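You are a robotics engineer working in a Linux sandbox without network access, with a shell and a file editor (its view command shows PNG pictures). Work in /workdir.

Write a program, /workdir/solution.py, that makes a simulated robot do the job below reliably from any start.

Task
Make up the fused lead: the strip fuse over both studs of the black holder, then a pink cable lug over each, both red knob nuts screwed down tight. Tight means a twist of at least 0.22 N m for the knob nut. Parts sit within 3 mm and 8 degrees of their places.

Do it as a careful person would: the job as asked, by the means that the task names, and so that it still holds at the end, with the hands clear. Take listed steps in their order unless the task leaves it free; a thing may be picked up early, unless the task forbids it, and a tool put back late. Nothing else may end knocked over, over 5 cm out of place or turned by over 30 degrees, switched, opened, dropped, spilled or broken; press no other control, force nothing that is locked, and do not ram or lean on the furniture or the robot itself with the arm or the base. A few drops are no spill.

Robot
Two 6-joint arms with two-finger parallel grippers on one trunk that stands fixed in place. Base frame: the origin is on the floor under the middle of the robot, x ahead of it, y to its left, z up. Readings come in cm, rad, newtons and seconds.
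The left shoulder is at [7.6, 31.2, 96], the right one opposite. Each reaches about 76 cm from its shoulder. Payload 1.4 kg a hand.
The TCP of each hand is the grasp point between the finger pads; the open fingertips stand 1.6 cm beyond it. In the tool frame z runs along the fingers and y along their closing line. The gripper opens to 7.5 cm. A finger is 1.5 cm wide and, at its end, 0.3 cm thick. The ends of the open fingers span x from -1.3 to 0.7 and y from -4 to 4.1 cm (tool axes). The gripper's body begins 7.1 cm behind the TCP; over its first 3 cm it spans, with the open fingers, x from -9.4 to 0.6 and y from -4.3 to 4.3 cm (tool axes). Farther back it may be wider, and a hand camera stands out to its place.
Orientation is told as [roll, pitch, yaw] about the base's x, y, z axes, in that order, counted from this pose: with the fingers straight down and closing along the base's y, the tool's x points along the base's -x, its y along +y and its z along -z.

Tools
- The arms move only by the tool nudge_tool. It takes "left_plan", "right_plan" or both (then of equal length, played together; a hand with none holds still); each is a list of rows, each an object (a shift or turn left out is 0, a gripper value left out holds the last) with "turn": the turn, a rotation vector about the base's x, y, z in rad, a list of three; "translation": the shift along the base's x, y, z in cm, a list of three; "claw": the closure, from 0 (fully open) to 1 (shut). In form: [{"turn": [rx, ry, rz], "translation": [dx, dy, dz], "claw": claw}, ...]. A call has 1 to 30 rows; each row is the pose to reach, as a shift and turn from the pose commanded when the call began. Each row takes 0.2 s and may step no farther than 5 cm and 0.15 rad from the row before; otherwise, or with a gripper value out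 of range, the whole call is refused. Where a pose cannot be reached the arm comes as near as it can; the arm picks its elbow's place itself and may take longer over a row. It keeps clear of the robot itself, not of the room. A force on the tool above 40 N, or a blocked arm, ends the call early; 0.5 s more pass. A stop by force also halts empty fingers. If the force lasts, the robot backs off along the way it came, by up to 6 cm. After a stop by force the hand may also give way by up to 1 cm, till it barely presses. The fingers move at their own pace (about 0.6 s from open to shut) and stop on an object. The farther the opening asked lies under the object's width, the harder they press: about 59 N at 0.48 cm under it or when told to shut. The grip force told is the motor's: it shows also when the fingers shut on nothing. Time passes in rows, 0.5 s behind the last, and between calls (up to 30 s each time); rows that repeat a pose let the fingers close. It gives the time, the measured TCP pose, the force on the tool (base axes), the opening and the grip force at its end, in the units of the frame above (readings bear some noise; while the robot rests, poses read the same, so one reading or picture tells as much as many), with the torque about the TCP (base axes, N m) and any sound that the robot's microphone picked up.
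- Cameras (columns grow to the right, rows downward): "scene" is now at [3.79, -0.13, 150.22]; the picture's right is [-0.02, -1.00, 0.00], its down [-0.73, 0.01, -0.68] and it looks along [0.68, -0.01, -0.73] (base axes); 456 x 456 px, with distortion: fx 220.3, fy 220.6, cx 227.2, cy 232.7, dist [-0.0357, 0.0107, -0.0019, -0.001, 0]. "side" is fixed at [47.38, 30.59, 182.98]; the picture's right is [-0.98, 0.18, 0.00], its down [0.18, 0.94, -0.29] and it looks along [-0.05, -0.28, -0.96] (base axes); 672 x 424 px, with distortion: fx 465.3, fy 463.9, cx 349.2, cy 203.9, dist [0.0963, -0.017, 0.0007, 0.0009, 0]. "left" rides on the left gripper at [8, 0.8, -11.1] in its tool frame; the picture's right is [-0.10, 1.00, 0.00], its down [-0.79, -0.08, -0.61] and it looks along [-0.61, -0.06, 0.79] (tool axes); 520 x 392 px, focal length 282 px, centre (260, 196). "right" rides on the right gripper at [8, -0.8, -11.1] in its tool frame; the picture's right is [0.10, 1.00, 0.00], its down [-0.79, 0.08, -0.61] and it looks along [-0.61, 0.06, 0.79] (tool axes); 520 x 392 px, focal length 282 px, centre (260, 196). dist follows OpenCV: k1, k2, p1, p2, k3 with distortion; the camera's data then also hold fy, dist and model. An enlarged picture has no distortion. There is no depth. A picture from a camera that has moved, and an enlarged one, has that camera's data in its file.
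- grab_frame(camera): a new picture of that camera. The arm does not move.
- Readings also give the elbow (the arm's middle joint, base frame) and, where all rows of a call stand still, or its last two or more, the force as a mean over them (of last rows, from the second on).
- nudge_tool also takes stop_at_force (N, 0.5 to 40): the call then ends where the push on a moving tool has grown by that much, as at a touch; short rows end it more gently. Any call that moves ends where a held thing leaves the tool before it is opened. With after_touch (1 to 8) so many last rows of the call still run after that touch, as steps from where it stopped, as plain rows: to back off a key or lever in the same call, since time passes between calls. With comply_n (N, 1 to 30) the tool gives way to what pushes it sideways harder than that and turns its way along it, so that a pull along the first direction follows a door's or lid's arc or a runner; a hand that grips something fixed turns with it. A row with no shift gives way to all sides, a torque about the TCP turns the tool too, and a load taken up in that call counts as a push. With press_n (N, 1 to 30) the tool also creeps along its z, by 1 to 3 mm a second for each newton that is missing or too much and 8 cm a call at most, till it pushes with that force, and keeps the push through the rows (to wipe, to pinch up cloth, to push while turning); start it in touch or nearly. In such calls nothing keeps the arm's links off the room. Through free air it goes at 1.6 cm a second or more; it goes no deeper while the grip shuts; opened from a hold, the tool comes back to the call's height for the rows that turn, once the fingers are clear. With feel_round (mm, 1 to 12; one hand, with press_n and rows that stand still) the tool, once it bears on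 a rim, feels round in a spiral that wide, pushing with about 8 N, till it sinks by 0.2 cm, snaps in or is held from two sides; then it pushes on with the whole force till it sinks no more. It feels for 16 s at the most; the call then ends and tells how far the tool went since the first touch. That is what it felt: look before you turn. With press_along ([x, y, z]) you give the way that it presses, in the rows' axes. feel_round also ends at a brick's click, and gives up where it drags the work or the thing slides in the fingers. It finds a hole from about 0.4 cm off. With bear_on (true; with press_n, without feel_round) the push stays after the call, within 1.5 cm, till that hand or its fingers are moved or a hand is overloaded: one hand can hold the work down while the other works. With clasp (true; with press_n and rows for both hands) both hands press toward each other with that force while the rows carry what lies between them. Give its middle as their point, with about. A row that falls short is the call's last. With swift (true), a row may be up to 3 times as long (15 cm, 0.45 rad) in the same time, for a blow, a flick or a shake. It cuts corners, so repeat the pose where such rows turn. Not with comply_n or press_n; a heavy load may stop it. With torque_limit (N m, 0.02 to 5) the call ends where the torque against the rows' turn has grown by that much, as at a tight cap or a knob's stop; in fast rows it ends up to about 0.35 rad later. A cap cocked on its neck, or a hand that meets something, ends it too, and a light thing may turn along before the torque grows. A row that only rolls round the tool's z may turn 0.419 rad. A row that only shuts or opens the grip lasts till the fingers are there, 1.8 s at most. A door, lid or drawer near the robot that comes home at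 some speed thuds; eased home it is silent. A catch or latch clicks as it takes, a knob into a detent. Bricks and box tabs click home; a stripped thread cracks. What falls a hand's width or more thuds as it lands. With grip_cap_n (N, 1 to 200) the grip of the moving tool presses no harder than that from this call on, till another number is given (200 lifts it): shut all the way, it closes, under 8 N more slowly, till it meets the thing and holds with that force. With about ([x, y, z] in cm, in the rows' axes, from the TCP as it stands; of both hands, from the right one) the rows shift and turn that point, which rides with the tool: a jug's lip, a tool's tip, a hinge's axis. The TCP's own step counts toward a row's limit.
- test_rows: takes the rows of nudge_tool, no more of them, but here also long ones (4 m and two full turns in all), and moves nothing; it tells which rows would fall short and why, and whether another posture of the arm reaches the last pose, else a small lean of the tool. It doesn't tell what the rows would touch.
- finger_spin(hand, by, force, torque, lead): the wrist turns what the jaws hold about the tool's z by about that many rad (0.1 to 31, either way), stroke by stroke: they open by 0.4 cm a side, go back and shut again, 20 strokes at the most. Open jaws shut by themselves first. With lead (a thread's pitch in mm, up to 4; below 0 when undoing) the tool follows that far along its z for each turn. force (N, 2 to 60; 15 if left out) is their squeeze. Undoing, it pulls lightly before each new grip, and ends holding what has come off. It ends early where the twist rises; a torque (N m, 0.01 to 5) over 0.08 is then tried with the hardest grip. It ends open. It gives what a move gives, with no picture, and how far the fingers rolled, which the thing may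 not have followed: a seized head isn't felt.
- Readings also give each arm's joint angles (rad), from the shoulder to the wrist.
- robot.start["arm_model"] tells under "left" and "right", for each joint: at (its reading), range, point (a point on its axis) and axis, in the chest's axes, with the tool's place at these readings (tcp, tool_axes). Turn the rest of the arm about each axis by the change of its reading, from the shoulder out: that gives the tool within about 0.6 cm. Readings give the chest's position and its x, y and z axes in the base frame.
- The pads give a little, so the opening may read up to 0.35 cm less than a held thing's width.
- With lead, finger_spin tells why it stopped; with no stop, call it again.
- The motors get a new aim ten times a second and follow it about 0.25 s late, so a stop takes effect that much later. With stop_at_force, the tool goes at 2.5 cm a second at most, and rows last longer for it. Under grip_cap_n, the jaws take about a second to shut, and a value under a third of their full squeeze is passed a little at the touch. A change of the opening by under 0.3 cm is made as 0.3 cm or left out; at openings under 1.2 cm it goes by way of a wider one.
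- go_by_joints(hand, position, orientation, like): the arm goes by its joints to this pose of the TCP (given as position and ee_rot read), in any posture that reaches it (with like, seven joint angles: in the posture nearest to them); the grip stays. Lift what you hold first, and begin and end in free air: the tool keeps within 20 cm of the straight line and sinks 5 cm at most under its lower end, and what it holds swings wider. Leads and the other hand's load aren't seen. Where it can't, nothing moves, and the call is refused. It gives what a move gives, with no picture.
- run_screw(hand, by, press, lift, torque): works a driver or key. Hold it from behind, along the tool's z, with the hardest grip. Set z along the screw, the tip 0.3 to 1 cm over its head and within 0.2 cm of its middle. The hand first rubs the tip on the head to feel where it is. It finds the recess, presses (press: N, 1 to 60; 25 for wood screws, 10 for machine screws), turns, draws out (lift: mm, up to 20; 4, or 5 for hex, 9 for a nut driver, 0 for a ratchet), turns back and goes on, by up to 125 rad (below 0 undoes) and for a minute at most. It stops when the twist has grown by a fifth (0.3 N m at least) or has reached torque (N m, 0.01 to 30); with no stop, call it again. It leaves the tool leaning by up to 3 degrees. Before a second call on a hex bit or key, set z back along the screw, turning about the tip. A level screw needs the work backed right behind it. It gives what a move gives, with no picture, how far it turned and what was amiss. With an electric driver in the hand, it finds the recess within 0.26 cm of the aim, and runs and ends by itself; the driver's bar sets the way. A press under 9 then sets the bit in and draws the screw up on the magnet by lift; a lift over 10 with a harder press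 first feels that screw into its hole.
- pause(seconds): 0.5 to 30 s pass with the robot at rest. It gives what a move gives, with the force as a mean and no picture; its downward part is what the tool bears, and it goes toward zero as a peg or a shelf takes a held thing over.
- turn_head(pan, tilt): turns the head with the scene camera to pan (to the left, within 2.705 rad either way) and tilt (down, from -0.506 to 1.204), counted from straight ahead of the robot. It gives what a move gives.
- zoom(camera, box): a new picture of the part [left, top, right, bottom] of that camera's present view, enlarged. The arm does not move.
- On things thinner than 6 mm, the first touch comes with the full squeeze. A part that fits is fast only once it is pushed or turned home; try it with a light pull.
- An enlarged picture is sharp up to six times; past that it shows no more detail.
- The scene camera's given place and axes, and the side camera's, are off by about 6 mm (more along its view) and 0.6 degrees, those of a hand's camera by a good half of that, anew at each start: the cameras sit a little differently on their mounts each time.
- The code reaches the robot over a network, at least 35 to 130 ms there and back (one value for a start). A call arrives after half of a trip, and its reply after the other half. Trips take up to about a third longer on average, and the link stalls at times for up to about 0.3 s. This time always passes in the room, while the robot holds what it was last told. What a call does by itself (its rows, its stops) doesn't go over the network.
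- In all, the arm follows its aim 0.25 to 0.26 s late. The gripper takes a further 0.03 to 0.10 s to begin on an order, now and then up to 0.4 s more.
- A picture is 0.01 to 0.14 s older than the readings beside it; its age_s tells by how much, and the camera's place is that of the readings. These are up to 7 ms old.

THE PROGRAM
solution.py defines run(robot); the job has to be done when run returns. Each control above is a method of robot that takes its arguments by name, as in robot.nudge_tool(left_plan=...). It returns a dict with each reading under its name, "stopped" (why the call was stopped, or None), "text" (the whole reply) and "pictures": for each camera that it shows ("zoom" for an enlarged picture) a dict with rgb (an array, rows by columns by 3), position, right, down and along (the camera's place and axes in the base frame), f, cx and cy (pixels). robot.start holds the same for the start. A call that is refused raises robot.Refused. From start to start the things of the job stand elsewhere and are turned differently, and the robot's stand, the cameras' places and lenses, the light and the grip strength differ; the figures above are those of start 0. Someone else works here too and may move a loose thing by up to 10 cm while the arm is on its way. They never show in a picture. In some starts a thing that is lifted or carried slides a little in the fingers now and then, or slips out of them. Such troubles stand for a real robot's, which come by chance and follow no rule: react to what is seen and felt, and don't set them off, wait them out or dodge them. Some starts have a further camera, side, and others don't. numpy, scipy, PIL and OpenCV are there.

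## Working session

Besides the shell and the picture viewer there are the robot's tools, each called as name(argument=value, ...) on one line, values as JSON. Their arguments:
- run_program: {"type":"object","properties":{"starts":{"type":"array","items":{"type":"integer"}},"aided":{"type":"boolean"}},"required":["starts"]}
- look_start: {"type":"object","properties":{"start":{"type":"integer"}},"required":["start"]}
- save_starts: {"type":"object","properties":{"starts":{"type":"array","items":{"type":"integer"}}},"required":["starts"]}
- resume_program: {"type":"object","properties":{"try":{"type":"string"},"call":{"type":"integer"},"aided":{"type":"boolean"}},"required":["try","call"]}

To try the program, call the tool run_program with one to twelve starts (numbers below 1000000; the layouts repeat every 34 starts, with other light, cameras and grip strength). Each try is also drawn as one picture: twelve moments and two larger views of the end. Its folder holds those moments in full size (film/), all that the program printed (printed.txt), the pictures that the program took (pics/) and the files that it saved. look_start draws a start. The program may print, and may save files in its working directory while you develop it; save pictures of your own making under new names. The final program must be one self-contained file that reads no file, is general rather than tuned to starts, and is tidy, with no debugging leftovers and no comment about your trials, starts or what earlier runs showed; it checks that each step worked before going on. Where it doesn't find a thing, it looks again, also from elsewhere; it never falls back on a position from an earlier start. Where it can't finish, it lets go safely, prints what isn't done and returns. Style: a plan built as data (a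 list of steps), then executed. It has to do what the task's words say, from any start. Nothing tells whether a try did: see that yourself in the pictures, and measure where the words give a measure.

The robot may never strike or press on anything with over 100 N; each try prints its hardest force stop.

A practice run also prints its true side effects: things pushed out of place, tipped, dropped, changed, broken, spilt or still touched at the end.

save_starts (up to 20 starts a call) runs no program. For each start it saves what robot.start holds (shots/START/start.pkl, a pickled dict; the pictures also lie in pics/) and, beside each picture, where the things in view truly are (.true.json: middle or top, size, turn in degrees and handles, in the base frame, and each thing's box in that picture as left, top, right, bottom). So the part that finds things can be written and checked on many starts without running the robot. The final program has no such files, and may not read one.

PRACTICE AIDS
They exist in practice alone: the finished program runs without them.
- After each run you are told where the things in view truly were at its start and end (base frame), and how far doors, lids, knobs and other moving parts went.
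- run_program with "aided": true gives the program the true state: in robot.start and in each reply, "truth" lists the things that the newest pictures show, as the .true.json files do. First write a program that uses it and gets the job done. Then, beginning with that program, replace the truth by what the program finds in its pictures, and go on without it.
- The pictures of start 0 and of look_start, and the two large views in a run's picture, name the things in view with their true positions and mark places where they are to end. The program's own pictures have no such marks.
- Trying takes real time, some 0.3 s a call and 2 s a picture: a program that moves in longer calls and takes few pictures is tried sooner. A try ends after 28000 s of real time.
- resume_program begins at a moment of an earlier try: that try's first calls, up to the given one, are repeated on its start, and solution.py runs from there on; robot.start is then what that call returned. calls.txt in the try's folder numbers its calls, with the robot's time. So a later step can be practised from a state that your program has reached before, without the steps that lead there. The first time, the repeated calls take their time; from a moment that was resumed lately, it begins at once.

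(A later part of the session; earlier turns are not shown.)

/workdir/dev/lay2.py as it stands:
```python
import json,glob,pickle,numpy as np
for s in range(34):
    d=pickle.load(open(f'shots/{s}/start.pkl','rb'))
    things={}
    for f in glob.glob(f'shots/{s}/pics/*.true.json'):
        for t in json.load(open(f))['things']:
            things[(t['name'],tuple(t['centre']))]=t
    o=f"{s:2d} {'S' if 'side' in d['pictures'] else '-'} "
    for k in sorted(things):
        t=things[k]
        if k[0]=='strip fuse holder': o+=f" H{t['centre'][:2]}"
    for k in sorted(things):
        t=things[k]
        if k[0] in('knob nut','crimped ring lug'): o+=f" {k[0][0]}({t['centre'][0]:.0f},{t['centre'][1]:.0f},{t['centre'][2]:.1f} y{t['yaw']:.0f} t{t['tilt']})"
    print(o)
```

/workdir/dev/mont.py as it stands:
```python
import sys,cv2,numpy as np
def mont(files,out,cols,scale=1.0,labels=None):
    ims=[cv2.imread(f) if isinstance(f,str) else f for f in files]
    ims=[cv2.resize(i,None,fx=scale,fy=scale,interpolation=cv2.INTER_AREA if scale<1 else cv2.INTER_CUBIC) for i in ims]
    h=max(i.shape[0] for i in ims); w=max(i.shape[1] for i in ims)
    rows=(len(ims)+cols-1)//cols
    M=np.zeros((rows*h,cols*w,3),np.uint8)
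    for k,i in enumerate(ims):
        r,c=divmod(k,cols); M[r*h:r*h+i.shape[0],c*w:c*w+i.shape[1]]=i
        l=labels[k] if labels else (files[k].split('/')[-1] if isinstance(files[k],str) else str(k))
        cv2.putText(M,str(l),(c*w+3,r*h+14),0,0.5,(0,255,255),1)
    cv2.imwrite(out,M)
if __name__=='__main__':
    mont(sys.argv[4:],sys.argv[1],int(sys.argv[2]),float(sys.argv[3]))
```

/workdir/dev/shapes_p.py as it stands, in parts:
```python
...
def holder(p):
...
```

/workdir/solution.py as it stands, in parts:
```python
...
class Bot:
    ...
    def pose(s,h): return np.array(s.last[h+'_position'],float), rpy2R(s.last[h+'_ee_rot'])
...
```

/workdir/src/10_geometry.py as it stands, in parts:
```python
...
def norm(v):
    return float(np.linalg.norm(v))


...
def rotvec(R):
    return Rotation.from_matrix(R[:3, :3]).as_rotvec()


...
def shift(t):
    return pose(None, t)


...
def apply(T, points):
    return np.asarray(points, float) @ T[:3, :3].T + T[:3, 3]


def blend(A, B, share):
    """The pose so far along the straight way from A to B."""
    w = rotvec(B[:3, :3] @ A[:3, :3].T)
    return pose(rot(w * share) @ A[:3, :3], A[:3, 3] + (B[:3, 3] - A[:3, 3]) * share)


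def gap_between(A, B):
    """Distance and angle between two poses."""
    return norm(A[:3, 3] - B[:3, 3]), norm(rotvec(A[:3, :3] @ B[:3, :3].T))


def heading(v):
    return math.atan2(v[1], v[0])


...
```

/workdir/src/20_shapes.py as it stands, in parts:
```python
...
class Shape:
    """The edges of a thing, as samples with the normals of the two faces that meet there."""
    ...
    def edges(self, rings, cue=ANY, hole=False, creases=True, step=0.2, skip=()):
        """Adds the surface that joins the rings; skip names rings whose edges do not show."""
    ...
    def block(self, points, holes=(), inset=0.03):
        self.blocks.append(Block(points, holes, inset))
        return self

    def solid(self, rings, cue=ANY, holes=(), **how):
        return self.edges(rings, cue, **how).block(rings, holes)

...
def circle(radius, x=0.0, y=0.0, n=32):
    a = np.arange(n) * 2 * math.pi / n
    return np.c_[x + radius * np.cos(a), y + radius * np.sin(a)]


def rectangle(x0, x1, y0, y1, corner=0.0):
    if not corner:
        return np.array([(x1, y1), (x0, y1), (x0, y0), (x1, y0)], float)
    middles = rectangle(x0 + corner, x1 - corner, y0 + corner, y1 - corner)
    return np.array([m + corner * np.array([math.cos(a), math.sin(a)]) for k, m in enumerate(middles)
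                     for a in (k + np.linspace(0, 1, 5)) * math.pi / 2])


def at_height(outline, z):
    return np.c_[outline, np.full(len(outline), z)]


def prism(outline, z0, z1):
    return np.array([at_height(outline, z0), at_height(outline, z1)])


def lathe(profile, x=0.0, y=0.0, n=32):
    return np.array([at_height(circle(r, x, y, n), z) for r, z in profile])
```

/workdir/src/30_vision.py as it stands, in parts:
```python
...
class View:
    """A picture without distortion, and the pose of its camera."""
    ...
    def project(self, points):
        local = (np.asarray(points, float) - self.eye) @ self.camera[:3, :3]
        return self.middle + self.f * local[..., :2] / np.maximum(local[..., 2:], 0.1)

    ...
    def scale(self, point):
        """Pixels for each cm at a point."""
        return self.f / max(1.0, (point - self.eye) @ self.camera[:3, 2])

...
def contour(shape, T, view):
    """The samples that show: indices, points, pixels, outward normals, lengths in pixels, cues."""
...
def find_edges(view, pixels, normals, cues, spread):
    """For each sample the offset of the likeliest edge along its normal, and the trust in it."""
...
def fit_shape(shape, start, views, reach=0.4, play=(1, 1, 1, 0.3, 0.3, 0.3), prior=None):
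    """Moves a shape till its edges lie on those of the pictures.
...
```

```bash
cd /workdir && python3 dev/lay2.py | cut -c1-220; cat shots/24/pics/*scene.true.json | python3 -c "
import json,sys
d=json.load(sys.stdin)
for t in d['things']: print({k:v for k,v in t.items() if k!='box'})
print([k for k in d])
" | cut -c1-420; cat dev/e5.py dev/e4.py
```

```text
 0 S  H[52.5, -3.0] c(38,-8,80.0 y-91 t0) c(49,18,80.0 y128 t0) k(39,10,80.6 y112 t0) k(60,32,79.2 y141 t180)
 1 S  H[42.5, -8.0] c(39,13,80.0 y71 t0) c(47,6,80.0 y-128 t0) k(23,-8,79.3 y94 t90) k(52,19,79.3 y-93 t90)
 2 S  H[52.5, -3.0] c(39,-12,80.2 y144 t3) c(39,15,80.0 y35 t0) k(50,11,80.6 y149 t0) k(62,-12,79.3 y-91 t90)
 3 S  H[52.5, -3.0] c(44,-21,80.0 y104 t0) c(46,15,80.0 y-17 t0) k(32,4,79.3 y88 t90) k(55,-14,80.6 y-170 t0)
 4 S  H[47.5, 2.0] c(31,-11,80.0 y-96 t0) c(40,3,80.1 y-122 t0) k(33,11,80.6 y81 t0) k(54,-11,80.6 y121 t0)
 5 S  H[42.5, -8.0] c(23,-14,79.6 y-65 t35) c(35,-7,80.0 y89 t0) k(31,-0,80.6 y-122 t0) k(38,11,80.6 y46 t0)
 6 S  H[37.5, -8.0] c(20,-13,80.0 y4 t0) c(44,2,80.0 y112 t0) k(34,5,80.6 y-132 t0) k(41,19,80.6 y150 t0)
 7 S  H[52.5, -13.0] c(37,-2,80.0 y10 t0) c(42,-26,80.0 y-40 t0) k(40,4,80.6 y-8 t0) k(42,-10,80.6 y-130 t0)
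 8 S  H[42.5, 2.0] c(25,3,80.1 y29 t0) c(50,24,80.0 y150 t0) k(31,19,80.6 y52 t0) k(37,27,80.6 y136 t0)
 9 S  H[42.5, -8.0] c(37,-33,80.0 y113 t0) c(40,14,80.0 y54 t0) k(34,15,80.6 y146 t0) k(48,-9,80.6 y-14 t0)
10 S  H[37.5, -3.0] c(28,-4,80.1 y-2 t1) c(43,10,80.0 y113 t0) k(18,-11,79.3 y95 t90) k(30,12,80.6 y153 t0)
11 S  H[47.5, -8.0] c(30,-3,80.0 y79 t0) c(41,-18,80.0 y-103 t0) k(35,-8,80.6 y-9 t0) k(36,-21,80.6 y-156 t0)
12 S  H[37.5, -8.0] c(26,0,80.7 y-11 t69) c(33,-30,80.0 y-39 t0) k(30,-8,80.6 y-71 t0) k(41,14,80.6 y93 t0)
13 S  H[47.5, -3.0] c(49,24,80.2 y48 t4) c(56,2,79.6 y-109 t3) k(33,6,80.6 y62 t0) k(41,13,80.6 y-179 t0)
14 S  H[37.5, -3.0] c(20,-6,80.0 y92 t0) c(48,23,78.7 y-90 t116) k(30,16,80.6 y-106 t0) k(31,-17,80.6 y-20 t0)
15 S  H[47.5, 2.0] c(35,12,80.0 y22 t0) c(56,13,80.0 y-166 t0) k(40,25,80.6 y-18 t0) k(52,-10,80.6 y75 t0)
16 S  H[52.5, 2.0] c(35,3,80.0 y-22 t0) c(49,26,80.0 y-124 t0) k(33,10,79.2 y30 t63) k(41,6,80.6 y23 t0)
17 S  c(32,-9,80.5 y137 t11) c(40,-15,80.0 y-148 t0) k(42,21,80.6 y58 t0) k(52,16,80.6 y139 t0)
18 S  H[37.5, 2.0] c(30,2,80.1 y55 t0) c(33,28,80.2 y126 t3) k(26,15,80.6 y-16 t0) k(32,-6,80.6 y-85 t0)
19 S  H[37.5, -3.0] c(32,8,80.2 y-14 t12) c(35,16,80.0 y80 t0) k(20,2,80.6 y-117 t0) k(32,-20,80.6 y-168 t0)
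20 S  H[37.5, 7.0] c(20,-4,80.0 y-79 t0) c(43,14,80.0 y104 t0) k(30,28,80.6 y92 t0) k(44,-1,80.6 y-58 t0)
21 S  H[52.5, -13.0] c(44,10,80.0 y-175 t0) c(45,-5,80.0 y-141 t0) k(52,12,80.6 y171 t0) k(57,10,80.6 y142 t0)
22 S  H[47.5, 2.0] c(34,13,80.0 y84 t0) c(54,21,80.1 y-77 t23) k(37,24,80.6 y123 t0) k(53,31,80.6 y-122 t0)
23 S  H[37.5, 7.0] c(30,-14,80.0 y-81 t0) c(33,22,80.0 y-116 t0) k(28,5,80.6 y53 t0) k(44,28,80.6 y-34 t0)
24 S  H[42.5, 2.0] c(33,-16,80.0 y30 t0) c(37,3,80.0 y90 t0) k(27,5,80.6 y32 t0) k(39,20,80.6 y-43 t0)
25 S  H[42.5, -8.0] c(29,6,80.0 y-91 t0) c(38,12,80.0 y83 t0) k(32,-15,80.6 y-176 t0) k(52,-9,79.2 y82 t63)
26 S  c(46,8,80.0 y114 t0) c(47,-10,80.0 y-152 t0) k(33,17,79.2 y-85 t63) k(50,14,80.6 y66 t0)
27 S  c(46,7,80.1 y-60 t1) c(47,-14,80.0 y-64 t0) k(37,-1,80.6 y173 t0) k(40,10,80.6 y-85 t0)
28 S  H[37.5, -8.0] c(29,-15,80.0 y-56 t0) c(42,-36,80.3 y-131 t7) k(21,-6,80.6 y19 t0) k(36,16,80.6 y-152 t0)
29 S  H[37.5, -13.0] c(26,-19,80.0 y47 t0) c(34,-38,80.1 y-63 t2) k(33,12,80.6 y-88 t0) k(44,-5,80.6 y-112 t0)
30 S  H[42.5, 2.0] c(29,-6,80.0 y-77 t0) c(43,-10,80.0 y161 t0) k(25,6,80.6 y-10 t0) k(49,-2,80.6 y-125 t0)
31 S  H[42.5, -3.0] c(50,1,80.1 y-62 t8) c(50,24,80.0 y-149 t0) k(25,4,80.6 y89 t0) k(33,-5,80.6 y146 t0)
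32 S  H[42.5, -3.0] c(31,-8,80.0 y78 t0) c(41,12,80.0 y37 t0) k(40,32,79.2 y-111 t180) k(50,28,79.2 y8 t66)
33 S  H[37.5, -3.0] c(30,24,80.0 y-68 t0) c(48,-8,78.6 y-108 t135) k(29,-16,80.6 y100 t0) k(36,8,80.6 y46 t0)
{'name': 'strip fuse', 'centre': [44.5, -17.0, 80.9], 'size': [8.4, 2.3, 1.4], 'yaw': -90.0, 'tilt': 0, 'foot_top_z': [80.2, 81.6]}
{'name': 'crimped ring lug', 'centre': [36.7, 3.0, 80.0], 'size': [5.5, 2.0, 1.3], 'yaw': 90.0, 'tilt': 0, 'foot_top_z': [79.4, 80.7]}
{'name': 'crimped ring lug', 'centre': [32.9, -16.2, 80.0], 'size': [5.5, 2.0, 1.3], 'yaw': 30.0, 'tilt': 0, 'foot_top_z': [79.4, 80.7]}
{'name': 'knob nut', 'centre': [39.3, 20.5, 80.6], 'size': [2.9, 2.9, 2.4], 'yaw': -43.0, 'tilt': 0, 'foot_top_z': [79.4, 81.8]}
{'name': 'knob nut', 'centre': [27.1, 5.3, 80.6], 'size': [2.9, 2.9, 2.4], 'yaw': 32.0, 'tilt': 0, 'foot_top_z': [79.4, 81.8]}
{'name': 'short power cable', 'centre': [42.4, -10.6, 79.9], 'corners': [[49.6, -6.5, 79.8], [49.6, -6.5, 79.8], [35.3, -14.8, 80.0], [35.3, -14.8, 80.0]], 'top_z': 80.0}
{'name': 'short power cable', 'centre': [36.8, 14.0, 79.9], 'corners': [[36.8, 5.8, 80.0], [36.9, 22.3, 79.8], [36.9, 22.3, 79.8], [36.8, 5.8, 80.0]], 'top_z': 80.0}
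{'name': 'fused lead pallet', 'centre': [37.0, 2.0, 79.1], 'size': [60.0, 25.0, 2.3], 'yaw': -90.0, 'tilt': 0, 'foot_top_z': [78.0, 80.3]}
{'name': 'strip fuse holder', 'centre': [42.5, 2.0, 81.3], 'size': [14.6, 4.4, 3.9], 'yaw': -90.0, 'tilt': 0, 'foot_top_z': [79.4, 83.3]}
{'name': 'direction switch', 'centre': [61.1, 24.1, 82.6], 'handles': [[61.1, 24.1, 82.9]], 'moves': 'slides', 'axis': [0.12, -0.99, 0.0], 'now': 0.0, 'shut_open': [0.0, 0.9]}
{'name': 'electric screwdriver', 'centre': [61.5, 23.8, 80.2], 'size': [24.0, 5.0, 4.4], 'yaw': -83.0, 'tilt': 0, 'foot_top_z': [78.0, 82.4]}
{'name': 'screwdriver cord', 'centre': [68.6, -16.8, 78.5], 'corners': [[93.4, -20.1, 80.7], [62.6, 11.9, 80.2], [54.7, -15.2, 78.3], [61.4, -30.9, 78.3]], 'top_z': 82.0}
['time_s', 'things']
def run(robot):
    b=Bot(robot); np.set_printoptions(precision=1,suppress=True,linewidth=200)
    h='right'; rng=np.random.default_rng(1)
    qmove(b,'left',[22,50,98],down(0.8))
    P=np.array([48,-8,88.]); R=leaned(h,P,0.5,0.3); q0=ik(h,P,R); D=np.array([6,22,16,13,13,13])/1000
    qmove(b,h,P,R,hold=3)
    def err(q):
        p,Rm=b.pose(h); return (p-fk(h,q)[0])*10,(ik(h,p,Rm)-q)*1000
    def trial(name,fn,n=8):
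        E=[];Q=[]
        for i in range(n):
            q=ik(h,P+rng.uniform(-.3,.3,3),R); fn(q); e,dq=err(q); E.append(e); Q.append(dq)
        print(name,'pos mean',np.mean(E,0),'sd',np.std(E,0),'q mean',np.mean(Q,0),'sd',np.std(Q,0))
    sg=np.array([1,1,-1,1,1,1])
    for amp,n,rep in [(2.5,12,1),(2.0,20,1),(1.6,20,1),(2.5,28,1),(2.5,10,2)]:
        trial(f'dither {amp} {n} {rep}',lambda q:qrows(b,h,[q+sg*D*(amp-(amp-.8)*i/n)*(-1)**i for i in range(n) for _ in range(rep)]+[q]))
    for back,n in [(2.0,6),(2.0,16),(4.0,8)]:
        def app(q):
            p,Rr=fk(h,q); qb=ik(h,p+[0,0,back],Rr)+np.array([.02,0,0,0,.04,.04])
            qrows(b,h,[qb]*3+[qb+(q-qb)*(i+1)/n for i in range(n)]+[q]*2)
        trial(f'approach {back} {n}',app)
    # slow descent, step by step
    for st in (0.15,0.4):
        qmove(b,h,P+[0,0,4],R,hold=3); qmove(b,h,P+[0,0,1],R,hold=3)
        for i in range(12):
            q=ik(h,P+[0,0,1-st*(i+1)],R); qrows(b,h,[q]); print(st,*err(q))
    b.call('pause',seconds=3); print(*err(q))
    b.save()
def run(robot):
    b=Bot(robot); np.set_printoptions(precision=2,suppress=True,linewidth=200)
    def cam(h):
        pm,Rm=b.pose(h); c=dict(robot.start['pictures'][h])
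        p0,Ra=np.array(robot.start[h+'_position']),rpy2R(robot.start[h+'_ee_rot'])
        D=Rm@Ra.T; c['position']=pm+D@(c['position']-p0)
        for k in('right','down','along'): c[k]=D@c[k]
        return c
    def shot(h,T,half):
        u,v=proj(cam(h),T); u=np.clip(u,half,520-half); v=np.clip(v,half*.754,392-half*.754)
        b.call('zoom',camera=h,box=[int(u-half),int(v-half*.754),int(u+half),int(v+half*.754)])
    # left camera looks horizontally at the right hand
    T=np.array([36,-8,92.])
    qmove(b,'right',T,down(0.6))
    a=azim('left',T); R=Rz(a)@Ry(-0.85)@R0
    qmove(b,'left',T-R@np.array([-3,0,16.]),R,hold=4)
    print(cam('left')['position'],cam('left')['along'],a)
    for yaw,claw in [(a+math.pi/2,0),(a+math.pi/2,1),(a,1),(a,0.65)]:
        qmove(b,'right',T,down(yaw),claw=claw,hold=6)
        b.call('grab_frame',camera='left')
        shot('left',b.pose('right')[0]+[0,0,1.5],60)
        b.call('grab_frame',camera='right')
        print(b.last['right_finger_gap'],b.last['right_gripper_force'],b.pose('right')[0])
    for claw in (0,0.3,0.5,0.7,0.83,1):
        qrows(b,'right',[ik('right',*b.cmd['right'])]*5,claw=claw)
        print(claw,b.last['right_finger_gap'],b.last['right_gripper_force'])
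        b.call('zoom',camera='right',box=[130,98,390,294])
    b.save()
```

look_start(start=24)

```text
time: 0.0
left_position: [25.1, 10.7, 101.46]
left_ee_rot: [-0.005, -0.004, -0.009]
left_force: [0.2, 0.0, -0.2]
left_wrist_torque: [-0.04, -0.01, -0.01]
left_finger_gap: 7.5
left_gripper_force: 0.1
left_joint angles: [0.688, 0.126, 0.0, 1.555, 1.456, 1.569, 0.679]
left_elbow: [10.1, 26.6, 122.21]
right_position: [30.41, -13.25, 101.44]
right_ee_rot: [0.01, 0.005, 0.011]
right_force: [0.6, 0.3, -0.3]
right_wrist_torque: [0.01, 0.01, 0.01]
right_finger_gap: 7.5
right_gripper_force: 0.0
right_joint angles: [0.522, 0.246, 0.0, 1.412, 1.484, 1.559, 0.511]
right_elbow: [13.3, -25.8, 121.6]
chest position: [0.0, 0.01, 96.0]
chest axes: [[1.0, -0.0002, 0.0], [0.0002, 1.0, 0.0], [0.0, 0.0, 1.0]]
head pan, tilt: [-0.002, 1.103]
pictures: runs/009_start24/pics/000_scene.png, runs/009_start24/pics/000_right.png, runs/009_start24/pics/000_left.png, runs/009_start24/pics/000_side.png
```

```bash
cd /workdir && python3 dev/mont.py dev/m1.png 2 1.3 runs/009_start24/pics/000_scene.png runs/009_start24/pics/000_side.png runs/009_start24/pics/000_left.png runs/009_start24/pics/000_right.png; python3 - <<'E'
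import pickle
d=pickle.load(open('shots/24/start.pkl','rb'))
for k,v in d.items():
    if k=='pictures':
        for c,p in v.items(): print(c,{a:(b if a!='rgb' else b.shape) for a,b in p.items()})
    elif k not in('text','arm_model'): print(k,v)
print(d['arm_model']['left'])
E
```

```text
stopped None
time 0.0
left_position [25.1, 10.7, 101.46]
left_ee_rot [-0.005, -0.004, -0.009]
left_force [0.2, 0.0, -0.2]
left_wrist_torque [-0.04, -0.01, -0.01]
left_finger_gap 7.5
left_gripper_force 0.1
left_joint angles [0.688, 0.126, 0.0, 1.555, 1.456, 1.569, 0.679]
left_elbow [10.1, 26.6, 122.21]
right_position [30.41, -13.25, 101.44]
right_ee_rot [0.01, 0.005, 0.011]
right_force [0.6, 0.3, -0.3]
right_wrist_torque [0.01, 0.01, 0.01]
right_finger_gap 7.5
right_gripper_force 0.0
right_joint angles [0.522, 0.246, 0.0, 1.412, 1.484, 1.559, 0.511]
right_elbow [13.3, -25.8, 121.6]
chest position [0.0, 0.01, 96.0]
chest axes [[1.0, -0.0002, 0.0], [0.0002, 1.0, 0.0], [0.0, 0.0, 1.0]]
head pan, tilt [-0.002, 1.103]
scene {'position': array([ 1.9600e+00, -2.0000e-02,  1.4808e+02]), 'right': array([-0.0028, -1.    ,  0.    ]), 'down': array([-0.8923,  0.0025, -0.4515]), 'along': array([ 0.4515, -0.0013, -0.8923]), 'f': 212.4, 'cx': 227.2, 'cy': 232.7, 'fy': 212.7, 'dist': array([-0.0357,  0.0107, -0.0019, -0.001 ,  0.    ]), 'model': 'radial', 'age_s': 0.03, 'rgb': (456, 456, 3)}
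right {'position': array([ 22.57, -14.2 , 112.36]), 'right': array([-0.1087,  0.994 ,  0.0117]), 'down': array([0.7901, 0.0793, 0.6079]), 'along': array([ 0.6032,  0.0753, -0.7939]), 'f': 282.2, 'cx': 260.0, 'cy': 196.0, 'age_s': 0.029, 'rgb': (392, 520, 3)}
left {'position': array([ 17.07,  11.61, 112.51]), 'right': array([ 0.1066,  0.9943, -0.0048]), 'down': array([ 0.7845, -0.0811,  0.6148]), 'along': array([ 0.611 , -0.0693, -0.7887]), 'f': 282.2, 'cx': 260.0, 'cy': 196.0, 'age_s': 0.019, 'rgb': (392, 520, 3)}
side {'position': array([ 66.52, -20.95, 200.79]), 'right': array([0.4978, 0.8673, 0.    ]), 'down': array([ 0.8129, -0.4666, -0.3484]), 'along': array([-0.3022,  0.1735, -0.9373]), 'f': 581.5, 'cx': 349.2, 'cy': 203.9, 'fy': 579.7, 'dist': array([ 0.0963, -0.017 ,  0.0007,  0.0009,  0.    ]), 'model': 'radial', 'age_s': 0.066, 'rgb': (424, 672, 3)}
{'at': [0.68766, 0.12514, 0.0, 1.55456, 1.45578, 1.56888, 0.67823], 'range': [[-2.58309, 3.01942], [-1.53589, 2.05949], [0.0, 0.0], [0.03491, 3.05433], [-1.53589, 1.53589], [0.03491, 3.10669], [-2.05949, 2.05949]], 'point': [[6.0, 30.0, -4.09], [7.54, 28.73, 0.0], [7.54, 28.73, 0.0], [10.09, 26.64, 26.19], [29.41, 10.76, 29.49], [32.5, 8.23, 22.12], [29.46, 10.72, 18.56]], 'axis': [[0.0, 0.0, -1.0], [0.6347, 0.7727, 0.0], [0.0, 0.0, 0.0], [0.6347, 0.7727, 0.0], [0.6347, 0.7727, 0.0], [0.7727, -0.6347, 0.0061], [-0.0035, 0.0053, 1.0]], 'slides': [False, False, False, False, False, False, False], 'tcp': [25.11, 10.69, 5.45], 'tool_axes': [[-1.0, 0.0093, -0.0036], [0.0093, 0.9999, -0.0053], [0.0035, -0.0053, -1.0]]}
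```

View /workdir/dev/m1.png

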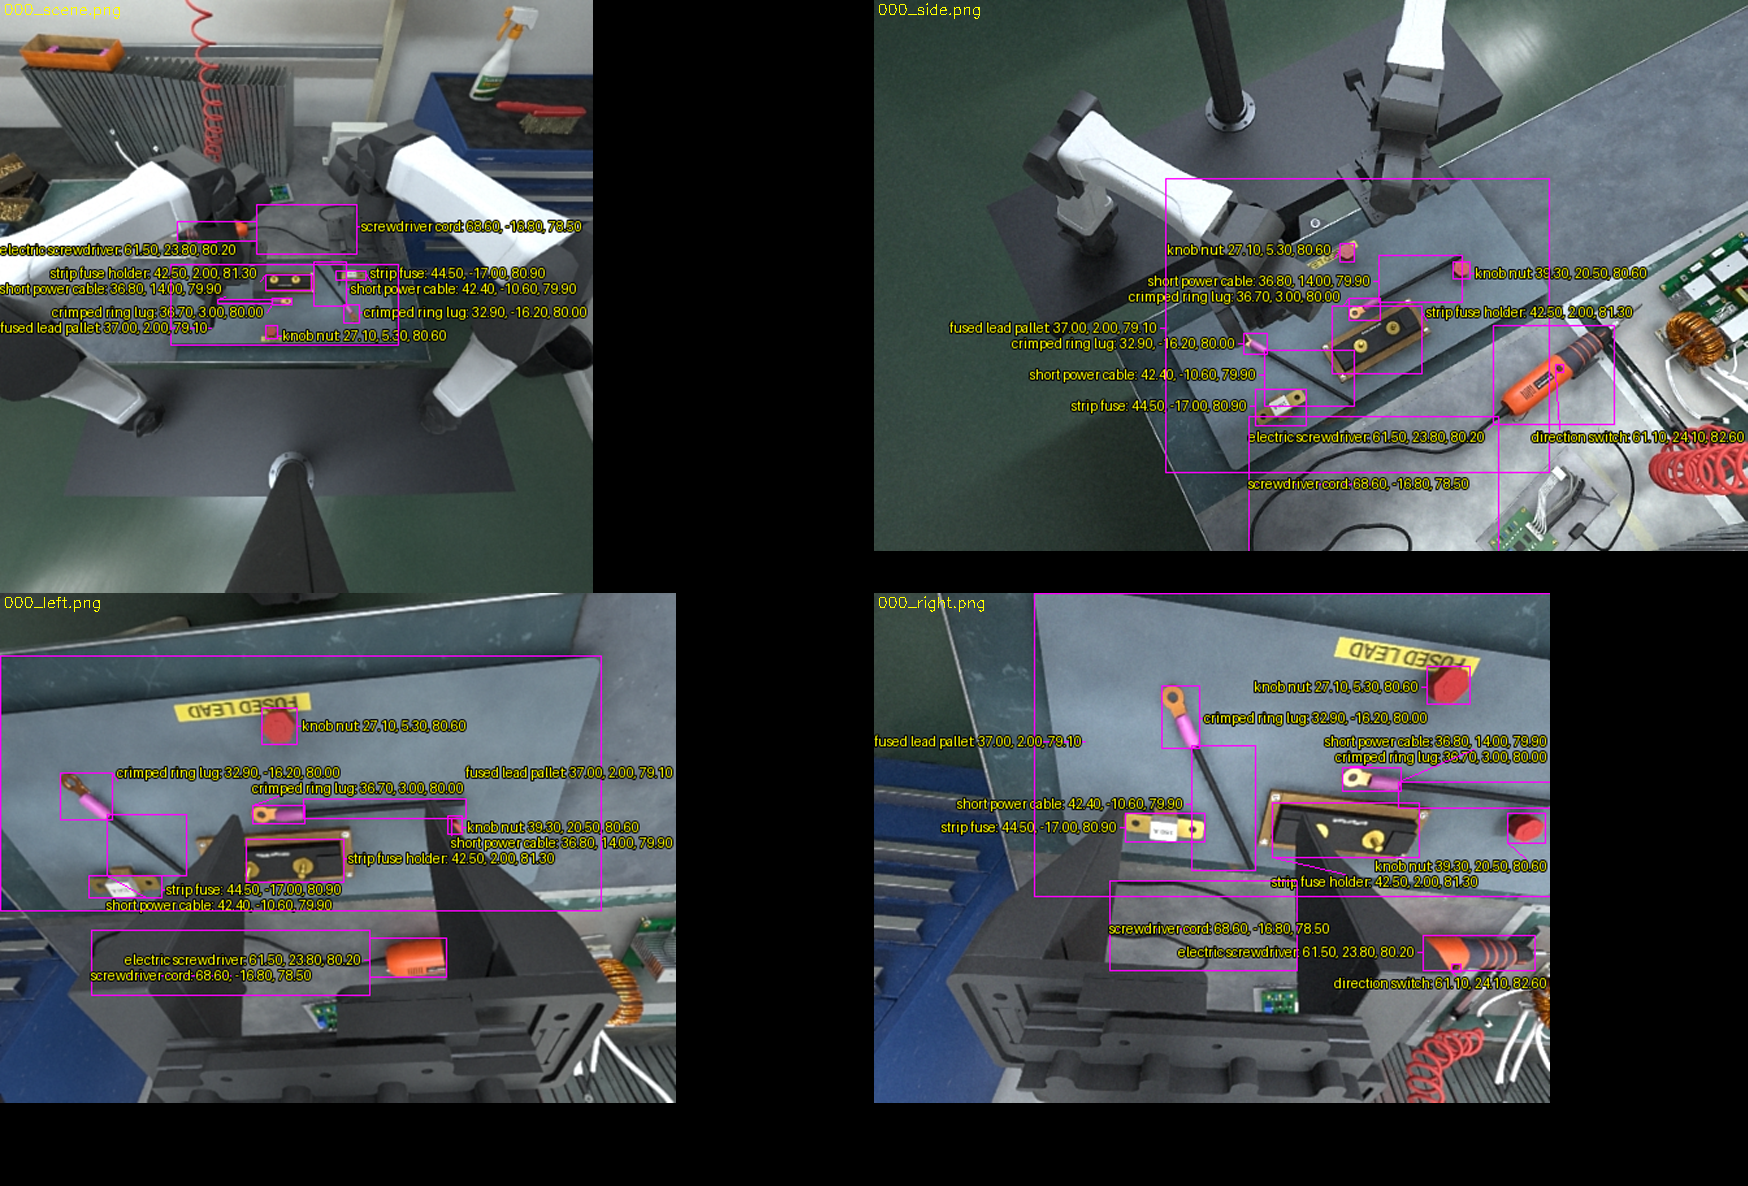

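```bash
cd /workdir && cat > src/25_parts.py <<'E'
# ---------------------------------------------------------------- the things of the job

STUD_Y, STUD_RADIUS, STUD_TOP, PAD_TOP = 3.05, 0.386, 3.87, 2.25
FRAME = (3.41, 8.54, 0.77)           # half widths and height of the wooden frame round the holder
HOLE_RADIUS = 0.46
FUSE_TAB, FUSE_BODY = 0.136, (1.15, 1.39, -0.115, 1.17)
LUG_RING, LUG_TAB = 1.0, 0.25
SLEEVE_RADIUS, SLEEVE_SPAN, SLEEVE_Z = 0.66, (1.61, 4.57), 0.64
CABLE_RADIUS, CABLE_LENGTH = 0.46, 16.5
KNOB_RADIUS, KNOB_LOBE, KNOB_SPAN, BUSH_RADIUS = 1.359, 0.068, (1.116, 2.4), 0.817


def holder_shape():
    """Origin on the pallet between the studs, y along the holder."""
    shape = Shape()
    shape.solid(prism(rectangle(-FRAME[0], FRAME[0], -FRAME[1], FRAME[1]), 0, FRAME[2]), WARM, step=0.4)
    shape.edges(prism(rectangle(-2.22, 2.22, -7.3, 7.3), 0, FRAME[2]), hole=True, step=0.4, skip=(0,))
    body = [at_height(rectangle(d - 2.25, 2.25 - d, d - 7.3, 7.3 - d), z)
            for d, z in ((0, 0), (0, 1.4), (0.225, 1.925), (0.75, 2.15))]
    shape.solid(body, DARK, creases=False, step=0.4)
    stud = [(STUD_RADIUS, PAD_TOP), (STUD_RADIUS, STUD_TOP - 0.14), (STUD_RADIUS - 0.14, STUD_TOP)]
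    for side in (-1, 1):
        shape.solid(lathe([(1.094, 2.15), (1.094, PAD_TOP)], 0, side * STUD_Y), WARM, creases=False)
        shape.solid(lathe(stud, 0, side * STUD_Y, 24), WARM, creases=False, skip=(0,))
        shape.solid(prism(rectangle(-1.3, 1.3, *sorted([side * 4.73, side * 7.25])), 2.15, 2.44),
                    DARK, creases=False, step=0.4, skip=(0,))
    return shape


def fuse_shape():
    """Origin in the middle of the strip's underside, y along the strip."""
    shape, holes = Shape(), [(0, side * STUD_Y, HOLE_RADIUS) for side in (-1, 1)]
    shape.solid(prism(rectangle(-1.09, 1.09, -4.2, 4.2, 0.53), 0, FUSE_TAB), WARM, holes, creases=False)
    for x, y, radius in holes:
        shape.edges(prism(circle(radius, x, y, 24), 0, FUSE_TAB), WARM, hole=True, creases=False)
    wide, long, low, high = FUSE_BODY
    body = [at_height(rectangle(d - wide, wide - d, d - long, long - d), z)
            for d, z in ((0, low), (0, high - 0.1), (0.1, high))]
    return shape.solid(body, LIGHT, creases=False)


def along_lug(profile, n=32):
    return lathe(profile, n=n)[..., [2, 0, 1]] + SLEEVE_Z * Z


def lug_shape():
    """Origin in the middle of the ring's underside, x toward the cable."""
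    shape, (start, end), neck = Shape(), SLEEVE_SPAN, 0.65
    opening = math.asin(neck / LUG_RING)
    arc = np.linspace(opening, 2 * math.pi - opening, 28)
    outline = np.r_[LUG_RING * np.c_[np.cos(arc), np.sin(arc)], [(start + 0.1, -neck), (start + 0.1, neck)]]
    shape.edges(prism(outline, 0, LUG_TAB), WARM, creases=False)
    shape.edges(prism(circle(HOLE_RADIUS, n=24), 0, LUG_TAB), WARM, hole=True, creases=False)
    shape.block(prism(circle(LUG_RING), 0, LUG_TAB), [(0, 0, HOLE_RADIUS)])
    shape.block(prism(rectangle(0.6, start + 0.1, -neck, neck), 0, LUG_TAB))
    sleeve = [(0.5, start), (SLEEVE_RADIUS, start + 0.36), (SLEEVE_RADIUS, end - 0.36), (0.5, end)]
    shape.solid(along_lug(sleeve), PINK, creases=False)
    return shape.block(along_lug([(CABLE_RADIUS, end), (CABLE_RADIUS, end + 6)], 12))


def nut_shape():
    """Origin in the middle of the bush's underside, x toward a lobe of the knob."""
    shape, (low, high) = Shape(), KNOB_SPAN
    outline = circle(1, n=60) * (KNOB_RADIUS + KNOB_LOBE * np.cos(np.arange(60) * math.pi / 5))[:, None]
    shape.edges(prism(outline, low, high), RED).block(prism(outline[::10] * 0.98, low, high))
    shape.solid(lathe([(BUSH_RADIUS - 0.06, 0), (BUSH_RADIUS, 0.06), (BUSH_RADIUS, low)]),
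                WARM, creases=False, skip=(2,))
    shape.edges(prism(circle(0.44, n=24), 0, low), hole=True, skip=(1,))
    return shape.edges(prism(circle(0.65, n=24), high - 0.3, high), hole=True, skip=(0,))


FINGER_FRONT, FINGER_TIP = 0.62, 1.6
FINGER_SECTIONS = ((FINGER_TIP, -0.6, 0.22), (-0.9, -3.3, 0.75), (-4.9, -9.0, 2.2))    # z, back edge, thickness


def finger_rings(side, gap):
    return [at_height(rectangle(back, FINGER_FRONT, *sorted([side * gap / 2, side * (gap / 2 + thick)])), z)
            for z, back, thick in FINGER_SECTIONS]


def fingers_shape(gap):
    """Both fingers in the tool frame; only their ends give edges."""
    shape = Shape()
    for side in (-1, 1):
        rings = finger_rings(side, gap)
        shape.edges(rings[:2], DARK, creases=False, skip=(1,)).block(rings[:2]).block(rings[1:])
    return shape.block(prism(rectangle(-9.4, FINGER_FRONT, -5.5, 5.5), -10, -7.1))


HOLDER, FUSE, LUG, NUT = holder_shape(), fuse_shape(), lug_shape(), nut_shape()


E
cat > src/40_arm.py <<'E'
# ---------------------------------------------------------------- the arms

DOWN = np.diag([-1.0, 1.0, -1.0])        # the tool's axes at roll = pitch = yaw = 0
BASES = {"left": np.array([6.0, 30.0, 96.0]), "right": np.array([6.0, -30.0, 96.0])}
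SHOULDER, UPPER_ARM, FOREARM, WRIST = 2.0, 26.4, math.hypot(24.5, 6.0), 7.4
ELBOW_BEND = math.atan2(6.0, 24.5)
TCP_FROM_WRIST = np.array([4.4, 0.0, 16.63])
JOINT_LOW = np.array([-2.58, -1.536, ELBOW_BEND + 0.15, -1.536, -1.536, -2.059])
JOINT_HIGH = np.array([2.58, 2.059, 3.054, 1.536, 1.536, 2.059])
FRICTION = np.array([0.0065, 0.025, 0.015, 0.015, 0.012, 0.012])    # how far each joint trails its command
FULL_GAP = 7.5


def forward(hand, q):
    """The tool pose at these joint angles: base, shoulder, elbow and the wrist's pitch, lean and roll."""
    base, shoulder, elbow, pitch, lean, roll = q
    links = np.array([shoulder, shoulder + elbow - ELBOW_BEND, shoulder + elbow + pitch])
    lengths = np.array([UPPER_ARM, FOREARM, WRIST])
    wrist = rot(base * Z) @ (SHOULDER + lengths @ np.sin(links), 0, lengths @ np.cos(links))
    R = rot(base * Z) @ rot((links[2] - math.pi) * Y) @ rot(lean * X) @ rot(roll * Z) @ DOWN
    return pose(R, BASES[hand] + wrist + R @ TCP_FROM_WRIST)


def joints(hand, T):
    """The joint angles for one tool pose or many; beyond its reach the arm comes out stretched."""
    R = T[..., :3, :3]
    wrist = T[..., :3, 3] - R @ TCP_FROM_WRIST - BASES[hand]
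    base = np.arctan2(wrist[..., 1], wrist[..., 0])
    c, s, M = np.cos(base)[..., None], np.sin(base)[..., None], R @ DOWN
    out, across = c * M[..., 0, :] + s * M[..., 1, :], c * M[..., 1, :] - s * M[..., 0, :]
    slope = np.arctan2(out[..., 2], M[..., 2, 2])
    r = np.hypot(wrist[..., 0], wrist[..., 1]) - SHOULDER + WRIST * np.sin(slope)
    z = wrist[..., 2] + WRIST * np.cos(slope)
    fold = np.clip((r * r + z * z - UPPER_ARM ** 2 - FOREARM ** 2) / (2 * UPPER_ARM * FOREARM), -1, 1)
    bend = np.arccos(fold)
    shoulder = np.arctan2(r, z) - np.arctan2(FOREARM * np.sin(bend), UPPER_ARM + FOREARM * fold)
    elbow = bend + ELBOW_BEND
    return np.stack([base, shoulder, elbow, slope + math.pi - shoulder - elbow,
                     np.arcsin(np.clip(-across[..., 2], -1, 1)), np.arctan2(across[..., 0], across[..., 1])], -1)


def room(q):
    """How far the joints are from their nearest limit."""
    return np.minimum(q - JOINT_LOW, JOINT_HIGH - q).min(-1)


def claw_for(gap):
    return float(np.clip(1 - gap / FULL_GAP, 0, 1))


def camera_pose(picture):
    u, _, vt = np.linalg.svd(np.c_[picture["right"], picture["down"], picture["along"]])
    return pose(u @ vt, picture["position"])


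class Trouble(Exception):
    """A step did not go as it should."""


class Link:
    """The robot, and the latest readings of its arms."""

    def __init__(self, robot):
        self.robot, self.latest = robot, robot.start

    def call(self, control, **arguments):
        reply = getattr(self.robot, control)(**arguments)
        if "left_position" in reply:
            self.latest = reply
        return reply


class Arm:
    """One arm. Goals are true poses; readings and commands differ from them by slant and offset."""

    def __init__(self, link, hand):
        self.link, self.hand = link, hand
        self.slant, self.offset = np.zeros(3), np.zeros(3)
        self.aim = self.reading
        self.picture = link.robot.start["pictures"][hand]
        self.mount = inv(self.reading) @ camera_pose(self.picture)
        self.lag = np.zeros(6)

    def sensor(self, name):
        return np.array(self.link.latest[f"{self.hand}_{name}"], float)

    @property
    def reading(self):
        return pose(Rotation.from_euler("xyz", self.sensor("ee_rot")).as_matrix() @ DOWN, self.sensor("position"))

    @property
    def gap(self):
        return float(self.sensor("finger_gap"))

    @property
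    def tool(self):
        reading = self.reading
        return pose(rot(self.slant) @ reading[:3, :3], reading[:3, 3] + self.offset)

    def joints_for(self, goal):
        read = goal.copy()
        read[..., :3, :3] = rot(-self.slant) @ goal[..., :3, :3]
        read[..., :3, 3] -= self.offset
        return joints(self.hand, read)

    def correct(self, tool):
        """Takes this for the true pose of the tool at the present reading."""
        self.slant = rotvec(tool[:3, :3] @ self.reading[:3, :3].T)
        self.offset = tool[:3, 3] - self.reading[:3, 3]

    def play(self, path, gap=None, **options):
        """Commands one set of joint angles after the other, a row each."""
        aims = [forward(self.hand, np.clip(q, JOINT_LOW + 0.01, JOINT_HIGH - 0.01)) for q in path]
        for first in range(0, len(aims), 30):
            batch = aims[first:first + 30]
            rows = [{"translation": (T[:3, 3] - self.aim[:3, 3]).tolist(),
                     "turn": rotvec(T[:3, :3] @ self.aim[:3, :3].T).tolist(),
                     **({} if gap is None else {"claw": claw_for(gap)})} for T in batch]
            reply = self.link.call("nudge_tool", **{f"{self.hand}_plan": rows}, **options)
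            self.aim = batch[-1]
            short = [key for key in reply if "out of reach" in key]
            if reply["stopped"] or short:
                self.aim = self.reading
                raise Trouble(f"the {self.hand} arm was stopped: {reply['stopped'] or short[0]}")

    def between(self, first, last, step, angle):
        """Joint angles from first to last, so that the tool steps no farther than step and angle."""
        for count in itertools.count(max(1, int(np.abs(last - first).max() / (2 * angle)))):
            path = np.linspace(first, last, count + 1)
            poses = [forward(self.hand, q) for q in path]
            if np.all(np.array([gap_between(*pair) for pair in zip(poses, poses[1:])]) < (step, angle)):
                return list(path[1:])

    def through(self, stations, step=3.5, angle=0.13, rest=1, **options):
        path = [joints(self.hand, self.aim)]
        for q in stations:
            path += self.between(path[-1], q, step, angle)
        self.play(path[1:] + path[-1:] * rest, **options)

    def move(self, goal, **options):
        self.through([self.joints_for(goal)], **options)

    def slide(self, motion, step=0.5, **options):
        """Applies a motion, given in true coordinates, to the commanded pose along a straight way."""
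        start = pose(rot(self.slant) @ self.aim[:3, :3], self.aim[:3, 3] + self.offset)
        end = motion @ start
        count = 1 + int(gap_between(start, end)[0] / 2)
        self.through([self.joints_for(blend(start, end, (i + 1) / count)) for i in range(count)], step, **options)

    def settle(self, goal, way=-Z, tolerance=0.08, tries=3):
        """Arrives at a pose along a way, every joint from a known side, so that friction repeats."""
        wanted = self.joints_for(goal)
        run_up = self.joints_for(shift(-1.8 * way) @ goal) - wanted
        sides = np.where(np.abs(run_up) > FRICTION, -np.sign(run_up), -1)
        run_up = -sides * np.maximum(np.abs(run_up), 2.5 * FRICTION)
        for _ in range(tries):
            command = wanted + sides * FRICTION + self.lag
            self.through([command + run_up], rest=2)
            self.play(list(np.linspace(command + run_up, command, 7)[1:]) + [command] * 2)
            self.lag = self.lag + 0.8 * np.clip(wanted - joints(self.hand, self.reading), -0.03, 0.03)
            miss = self.tool[:3, 3] - goal[:3, 3]
            if norm(miss - 0.7 * way * (miss @ way)) < tolerance:
                break

    def set_gap(self, gap, rows=5, **options):
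        self.play([joints(self.hand, self.aim)] * rows, gap, **options)

    def look(self, point=None, radius=None):
        """A picture of the hand's camera, enlarged round a point if one is given."""
        camera = self.tool @ self.mount
        if point is None:
            view = View(self.link.call("grab_frame", camera=self.hand)["pictures"][self.hand], camera)
        else:
            box = box_round(View(self.picture, camera), point, radius)
            view = View(self.link.call("zoom", camera=self.hand, box=box)["pictures"]["zoom"], camera)
        view.cover.append((fingers_shape(self.gap), self.tool))
        return view


def box_round(view, point, radius):
    """The part of a picture, in the picture's proportions, that shows a ball round a point."""
    half = view.size / view.size.min() * radius * view.scale(point)
    half = np.clip(half, view.size / 12, view.size / 2)
    middle = np.clip(view.project(point), half, view.size - half)
    return [int(round(v)) for v in (*(middle - half), *(middle + half))]


E
cat > dev/dbg.py <<'E'
# ---- DEV ONLY
import pickle
np.set_printoptions(precision=2,suppress=True,linewidth=200)
DBG={'n':0,'truth':{}}
def draw(view,items,k=1):
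    im=cv2.resize(view.rgb[...,::-1].copy(),None,fx=k,fy=k,interpolation=cv2.INTER_CUBIC)
    for sh,T,*c in items:
        _,_,px,n,l,cues=contour(sh,T,view)
        for p in px: cv2.circle(im,tuple(int(round(v*16)) for v in (p+0.5)*k-0.5),10,c[0] if c else (0,255,0),-1,cv2.LINE_AA,4)
    return im
def snap(name,view,items=()):
    DBG['n']+=1
    cv2.imwrite(f"d{DBG['n']:03d}_{name}.jpg",draw(view,items))
    pickle.dump(dict(rgb=view.rgb,f=view.f,cx=view.middle[0]+.5,cy=view.middle[1]+.5,camera=view.camera,poses=[i[1] for i in items],cover=[c[1] for c in view.cover]),open(f"d{DBG['n']:03d}_{name}.pkl",'wb'))
def things(reply):
    t=reply.get('truth')
    if isinstance(t,dict):
        t=[x for v in t.values() for x in (v['things'] if isinstance(v,dict) else v if isinstance(v,list) else [])]
    return t or []
def tru(link,names=('strip fuse','crimped ring lug','knob nut'),cam='side'):
    o=link.call('grab_frame',camera=cam)
    print('   truth',[(t['name'][:7],t['centre'],t['yaw'],t['tilt']) for t in things(o) if t['name'] in names])
    return o
def p6(T): return f"{T[:3,3]} {np.degrees(rotvec(T))}"
E
cat > dev/x1.py <<'E'
def yawed(yaw,pitch=0): return rot(yaw*Z)@rot(pitch*Y)@DOWN
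def best_fit(shape,T0,view,play,n=2,d=0.6,reach=0.35):
    c=[]
    for i in range(-n,n+1):
        for j in range(-n,n+1):
            S=shift(view.camera[:3,0]*i*d+view.camera[:3,1]*j*d)@T0
            _,_,px,nn,l,cu=contour(shape,S,view)
            if len(px)<10: continue
            c.append((find_edges(view,px,nn,cu,reach*view.scale(S[:3,3])*.6)[1]@l/l.sum(),S))
    c.sort(key=lambda a:-a[0])
    return max((fit_shape(shape,S,[view],reach,play,T0) for _,S in c[:5]),key=lambda f:f.match)
def calibrate(arm,H):
    a=heading(H[:3,3]-BASES[arm.hand])
    arm.move(pose(yawed(a,-0.1),H[:3,3]+rot(a*Z)@(-7,0,9)),gap=4,rest=4)
    v=arm.look(arm.tool[:3,3]+arm.tool[:3,2],3.5); v.cover=[]
    F=fingers_shape(arm.gap)
    f=best_fit(F,arm.tool,v,(.3,.3,.3,.005,.005,.005),1,.3,.25); snap('fingers',v,[(F,f.pose)])
    arm.mount=inv(f.pose)@v.camera; print('mount',p6(inv(arm.tool)@f.pose),f.match)
    arm.move(pose(yawed(a,-0.1),H[:3,3]+rot(a*Z)@(1,0,10)),gap=7.5,rest=4)
    v=arm.look(); f=best_fit(HOLDER,H,v,(1,1,1,.07,.07,.07),3,.7,.6); snap('holder',v,[(HOLDER,f.pose)])
    arm.correct(H@inv(f.pose)@arm.tool); print('calib',np.degrees(arm.slant),arm.offset,f.match)
def see(arm,shape,T,mid,r,name,play=(.5,.5,.5,.05,.05,.1),n=1,cover=()):
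    v=arm.look(apply(T,mid),r); v.cover+=list(cover); f=best_fit(shape,T,v,play,n,.4); snap(name,v,[(shape,f.pose)])
    print(name,'moved',p6(inv(T)@f.pose),round(f.match,2)); return f.pose
def pick(arm,shape,T,g,gap,mid,r,name):
    way=(T@g)[:3,2]
    arm.move(shift(7*Z)@T@g,gap=gap,rest=3)
    arm.settle(shift(-3*way)@T@g,way,tries=1); T=see(arm,shape,T,mid,r,name,n=2)
    arm.settle(shift(-1.5*way)@T@g,way); T=see(arm,shape,T,mid,r,name)
    arm.settle(T@g,way)
    print('grasp err',p6(inv(T@g)@arm.tool),arm.lag*1000)
    arm.set_gap(0,7); print('gap',arm.gap,arm.sensor('gripper_force'))
    held=inv(arm.tool)@T
    arm.slide(shift(8*Z),1.0,rest=3)
    held=inv(arm.tool)@see(arm,shape,arm.tool@held,mid,r,name+'_held',(.3,.3,.3,.05,.05,.05))
    return held
def place(arm,shape,held,H,seat,mid,r,name,cover=(),push=1.0):
    top=H[2,3]+STUD_TOP-(H@seat)[2,3]
    arm.move(shift((top+4)*Z)@H@seat@inv(held),rest=2)
    for k,up in enumerate((1.5,0.6,0.6,0.6)):
        arm.settle(shift((top+up)*Z)@H@seat@inv(held))
        v=arm.look(apply(H,(0,0,2)),7); base=list(v.cover)
        v.cover=base+[(shape,arm.tool@held)]+[(s,H@t) for s,t in cover]
        f=fit_shape(HOLDER,H,[v],.5 if k==0 else .2,(.5,.5,.5,.03,.03,.03)); snap('holder',v,[(HOLDER,f.pose)])
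        arm.correct(H@inv(f.pose)@arm.tool)
        v=arm.look(apply(arm.tool@held,mid),r)
        f2=fit_shape(shape,arm.tool@held,[v],.15,(.1,.1,.1,.03,.03,.03)); held=inv(arm.tool)@f2.pose; snap(name,v,[(shape,f2.pose)])
        e=inv(H@seat)@f2.pose
        print(name,'over seat',p6(e),'top',round(top,2),'m',round(f.match,2),round(f2.match,2),'cal',np.degrees(arm.slant),arm.offset)
        if k and norm(e[:2,3])<.06: break
    for i in range(4):
        arm.slide(shift(-(top+up+push)/4*Z),.3,rest=2)
        print('  down',p6(inv(H@seat)@arm.tool@held),arm.sensor('force'),arm.sensor('wrist_torque'))
    see(arm,shape,arm.tool@held,mid,r,name+'_down',(.3,.3,.3,.05,.05,.05),0)
    return held
def truth_pose(link,name,i=0):
    t=sorted({tuple(t['centre']):t for t in things(link.robot.start) if t['name']==name}.items())[i][1]
    R=rot(math.radians(t['yaw'])*Z); c=np.array(t['centre'],float)
    if name=='strip fuse holder': return shift((c[0],c[1],79.4))
    if name=='strip fuse': return shift((c[0],c[1],80.35))
    if name=='knob nut': return pose(R,(c[0],c[1],79.4))
    return pose(R,(c[0],c[1],79.4))@shift((-1.75,0,0))
E
cat > dev/x2.py <<'E'
def run(robot):
    link=Link(robot); L,R=Arm(link,'left'),Arm(link,'right')
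    print(type(robot.start.get('truth')),str(robot.start.get('truth'))[:200])
    H=truth_pose(link,'strip fuse holder')
    L.move(pose(yawed(.8),(22,50,98)))
    calibrate(R,H)
    F=truth_pose(link,'strip fuse')
    g=pose(yawed(0),(0,0,0.45+FINGER_TIP-0.1))
    held=pick(R,FUSE,F,g,4.4,(0,0,.5),4.5,'fuse')
    place(R,FUSE,held,H,shift(PAD_TOP*Z),(0,0,.5),4.5,'fuse')
    R.slide(shift(.7*Z)); R.set_gap(4); R.slide(shift(6*Z),1); tru(link)
    T=truth_pose(link,'crimped ring lug',1)
    g=pose(yawed(0,-.15),(3.1,0,0.25))@shift(-FINGER_TIP*Z)
    held=pick(R,LUG,T,g,3,(2,0,.5),3.2,'lug'); tru(link)
    place(R,LUG,held,H,pose(rot(math.pi/2*Z),(0,STUD_Y,PAD_TOP+FUSE_TAB)),(2,0,.5),3.2,'lug',[(FUSE,shift(PAD_TOP*Z))])
    R.slide(shift(.7*Z)); tru(link); R.set_gap(3); R.slide(shift(6*Z),1); tru(link)
    snap('after',R.look(apply(H,(0,5,2)),6))
E
cat > mk.sh <<'E'
#!/bin/sh
# usage: mk.sh [dev files...]  -> solution.py
cd /workdir; cat src/[0-8]*.py "$@" > solution.py
E
chmod +x mk.sh; ./mk.sh dev/dbg.py dev/x1.py dev/x2.py; python3 -c "
exec(open('solution.py').read())
q=np.array([.3,.5,1.2,1.1,.2,-.7]); print(joints('left',forward('left',q)))"
```

```text
[ 0.3  0.5  1.2  1.1  0.2 -0.7]
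```

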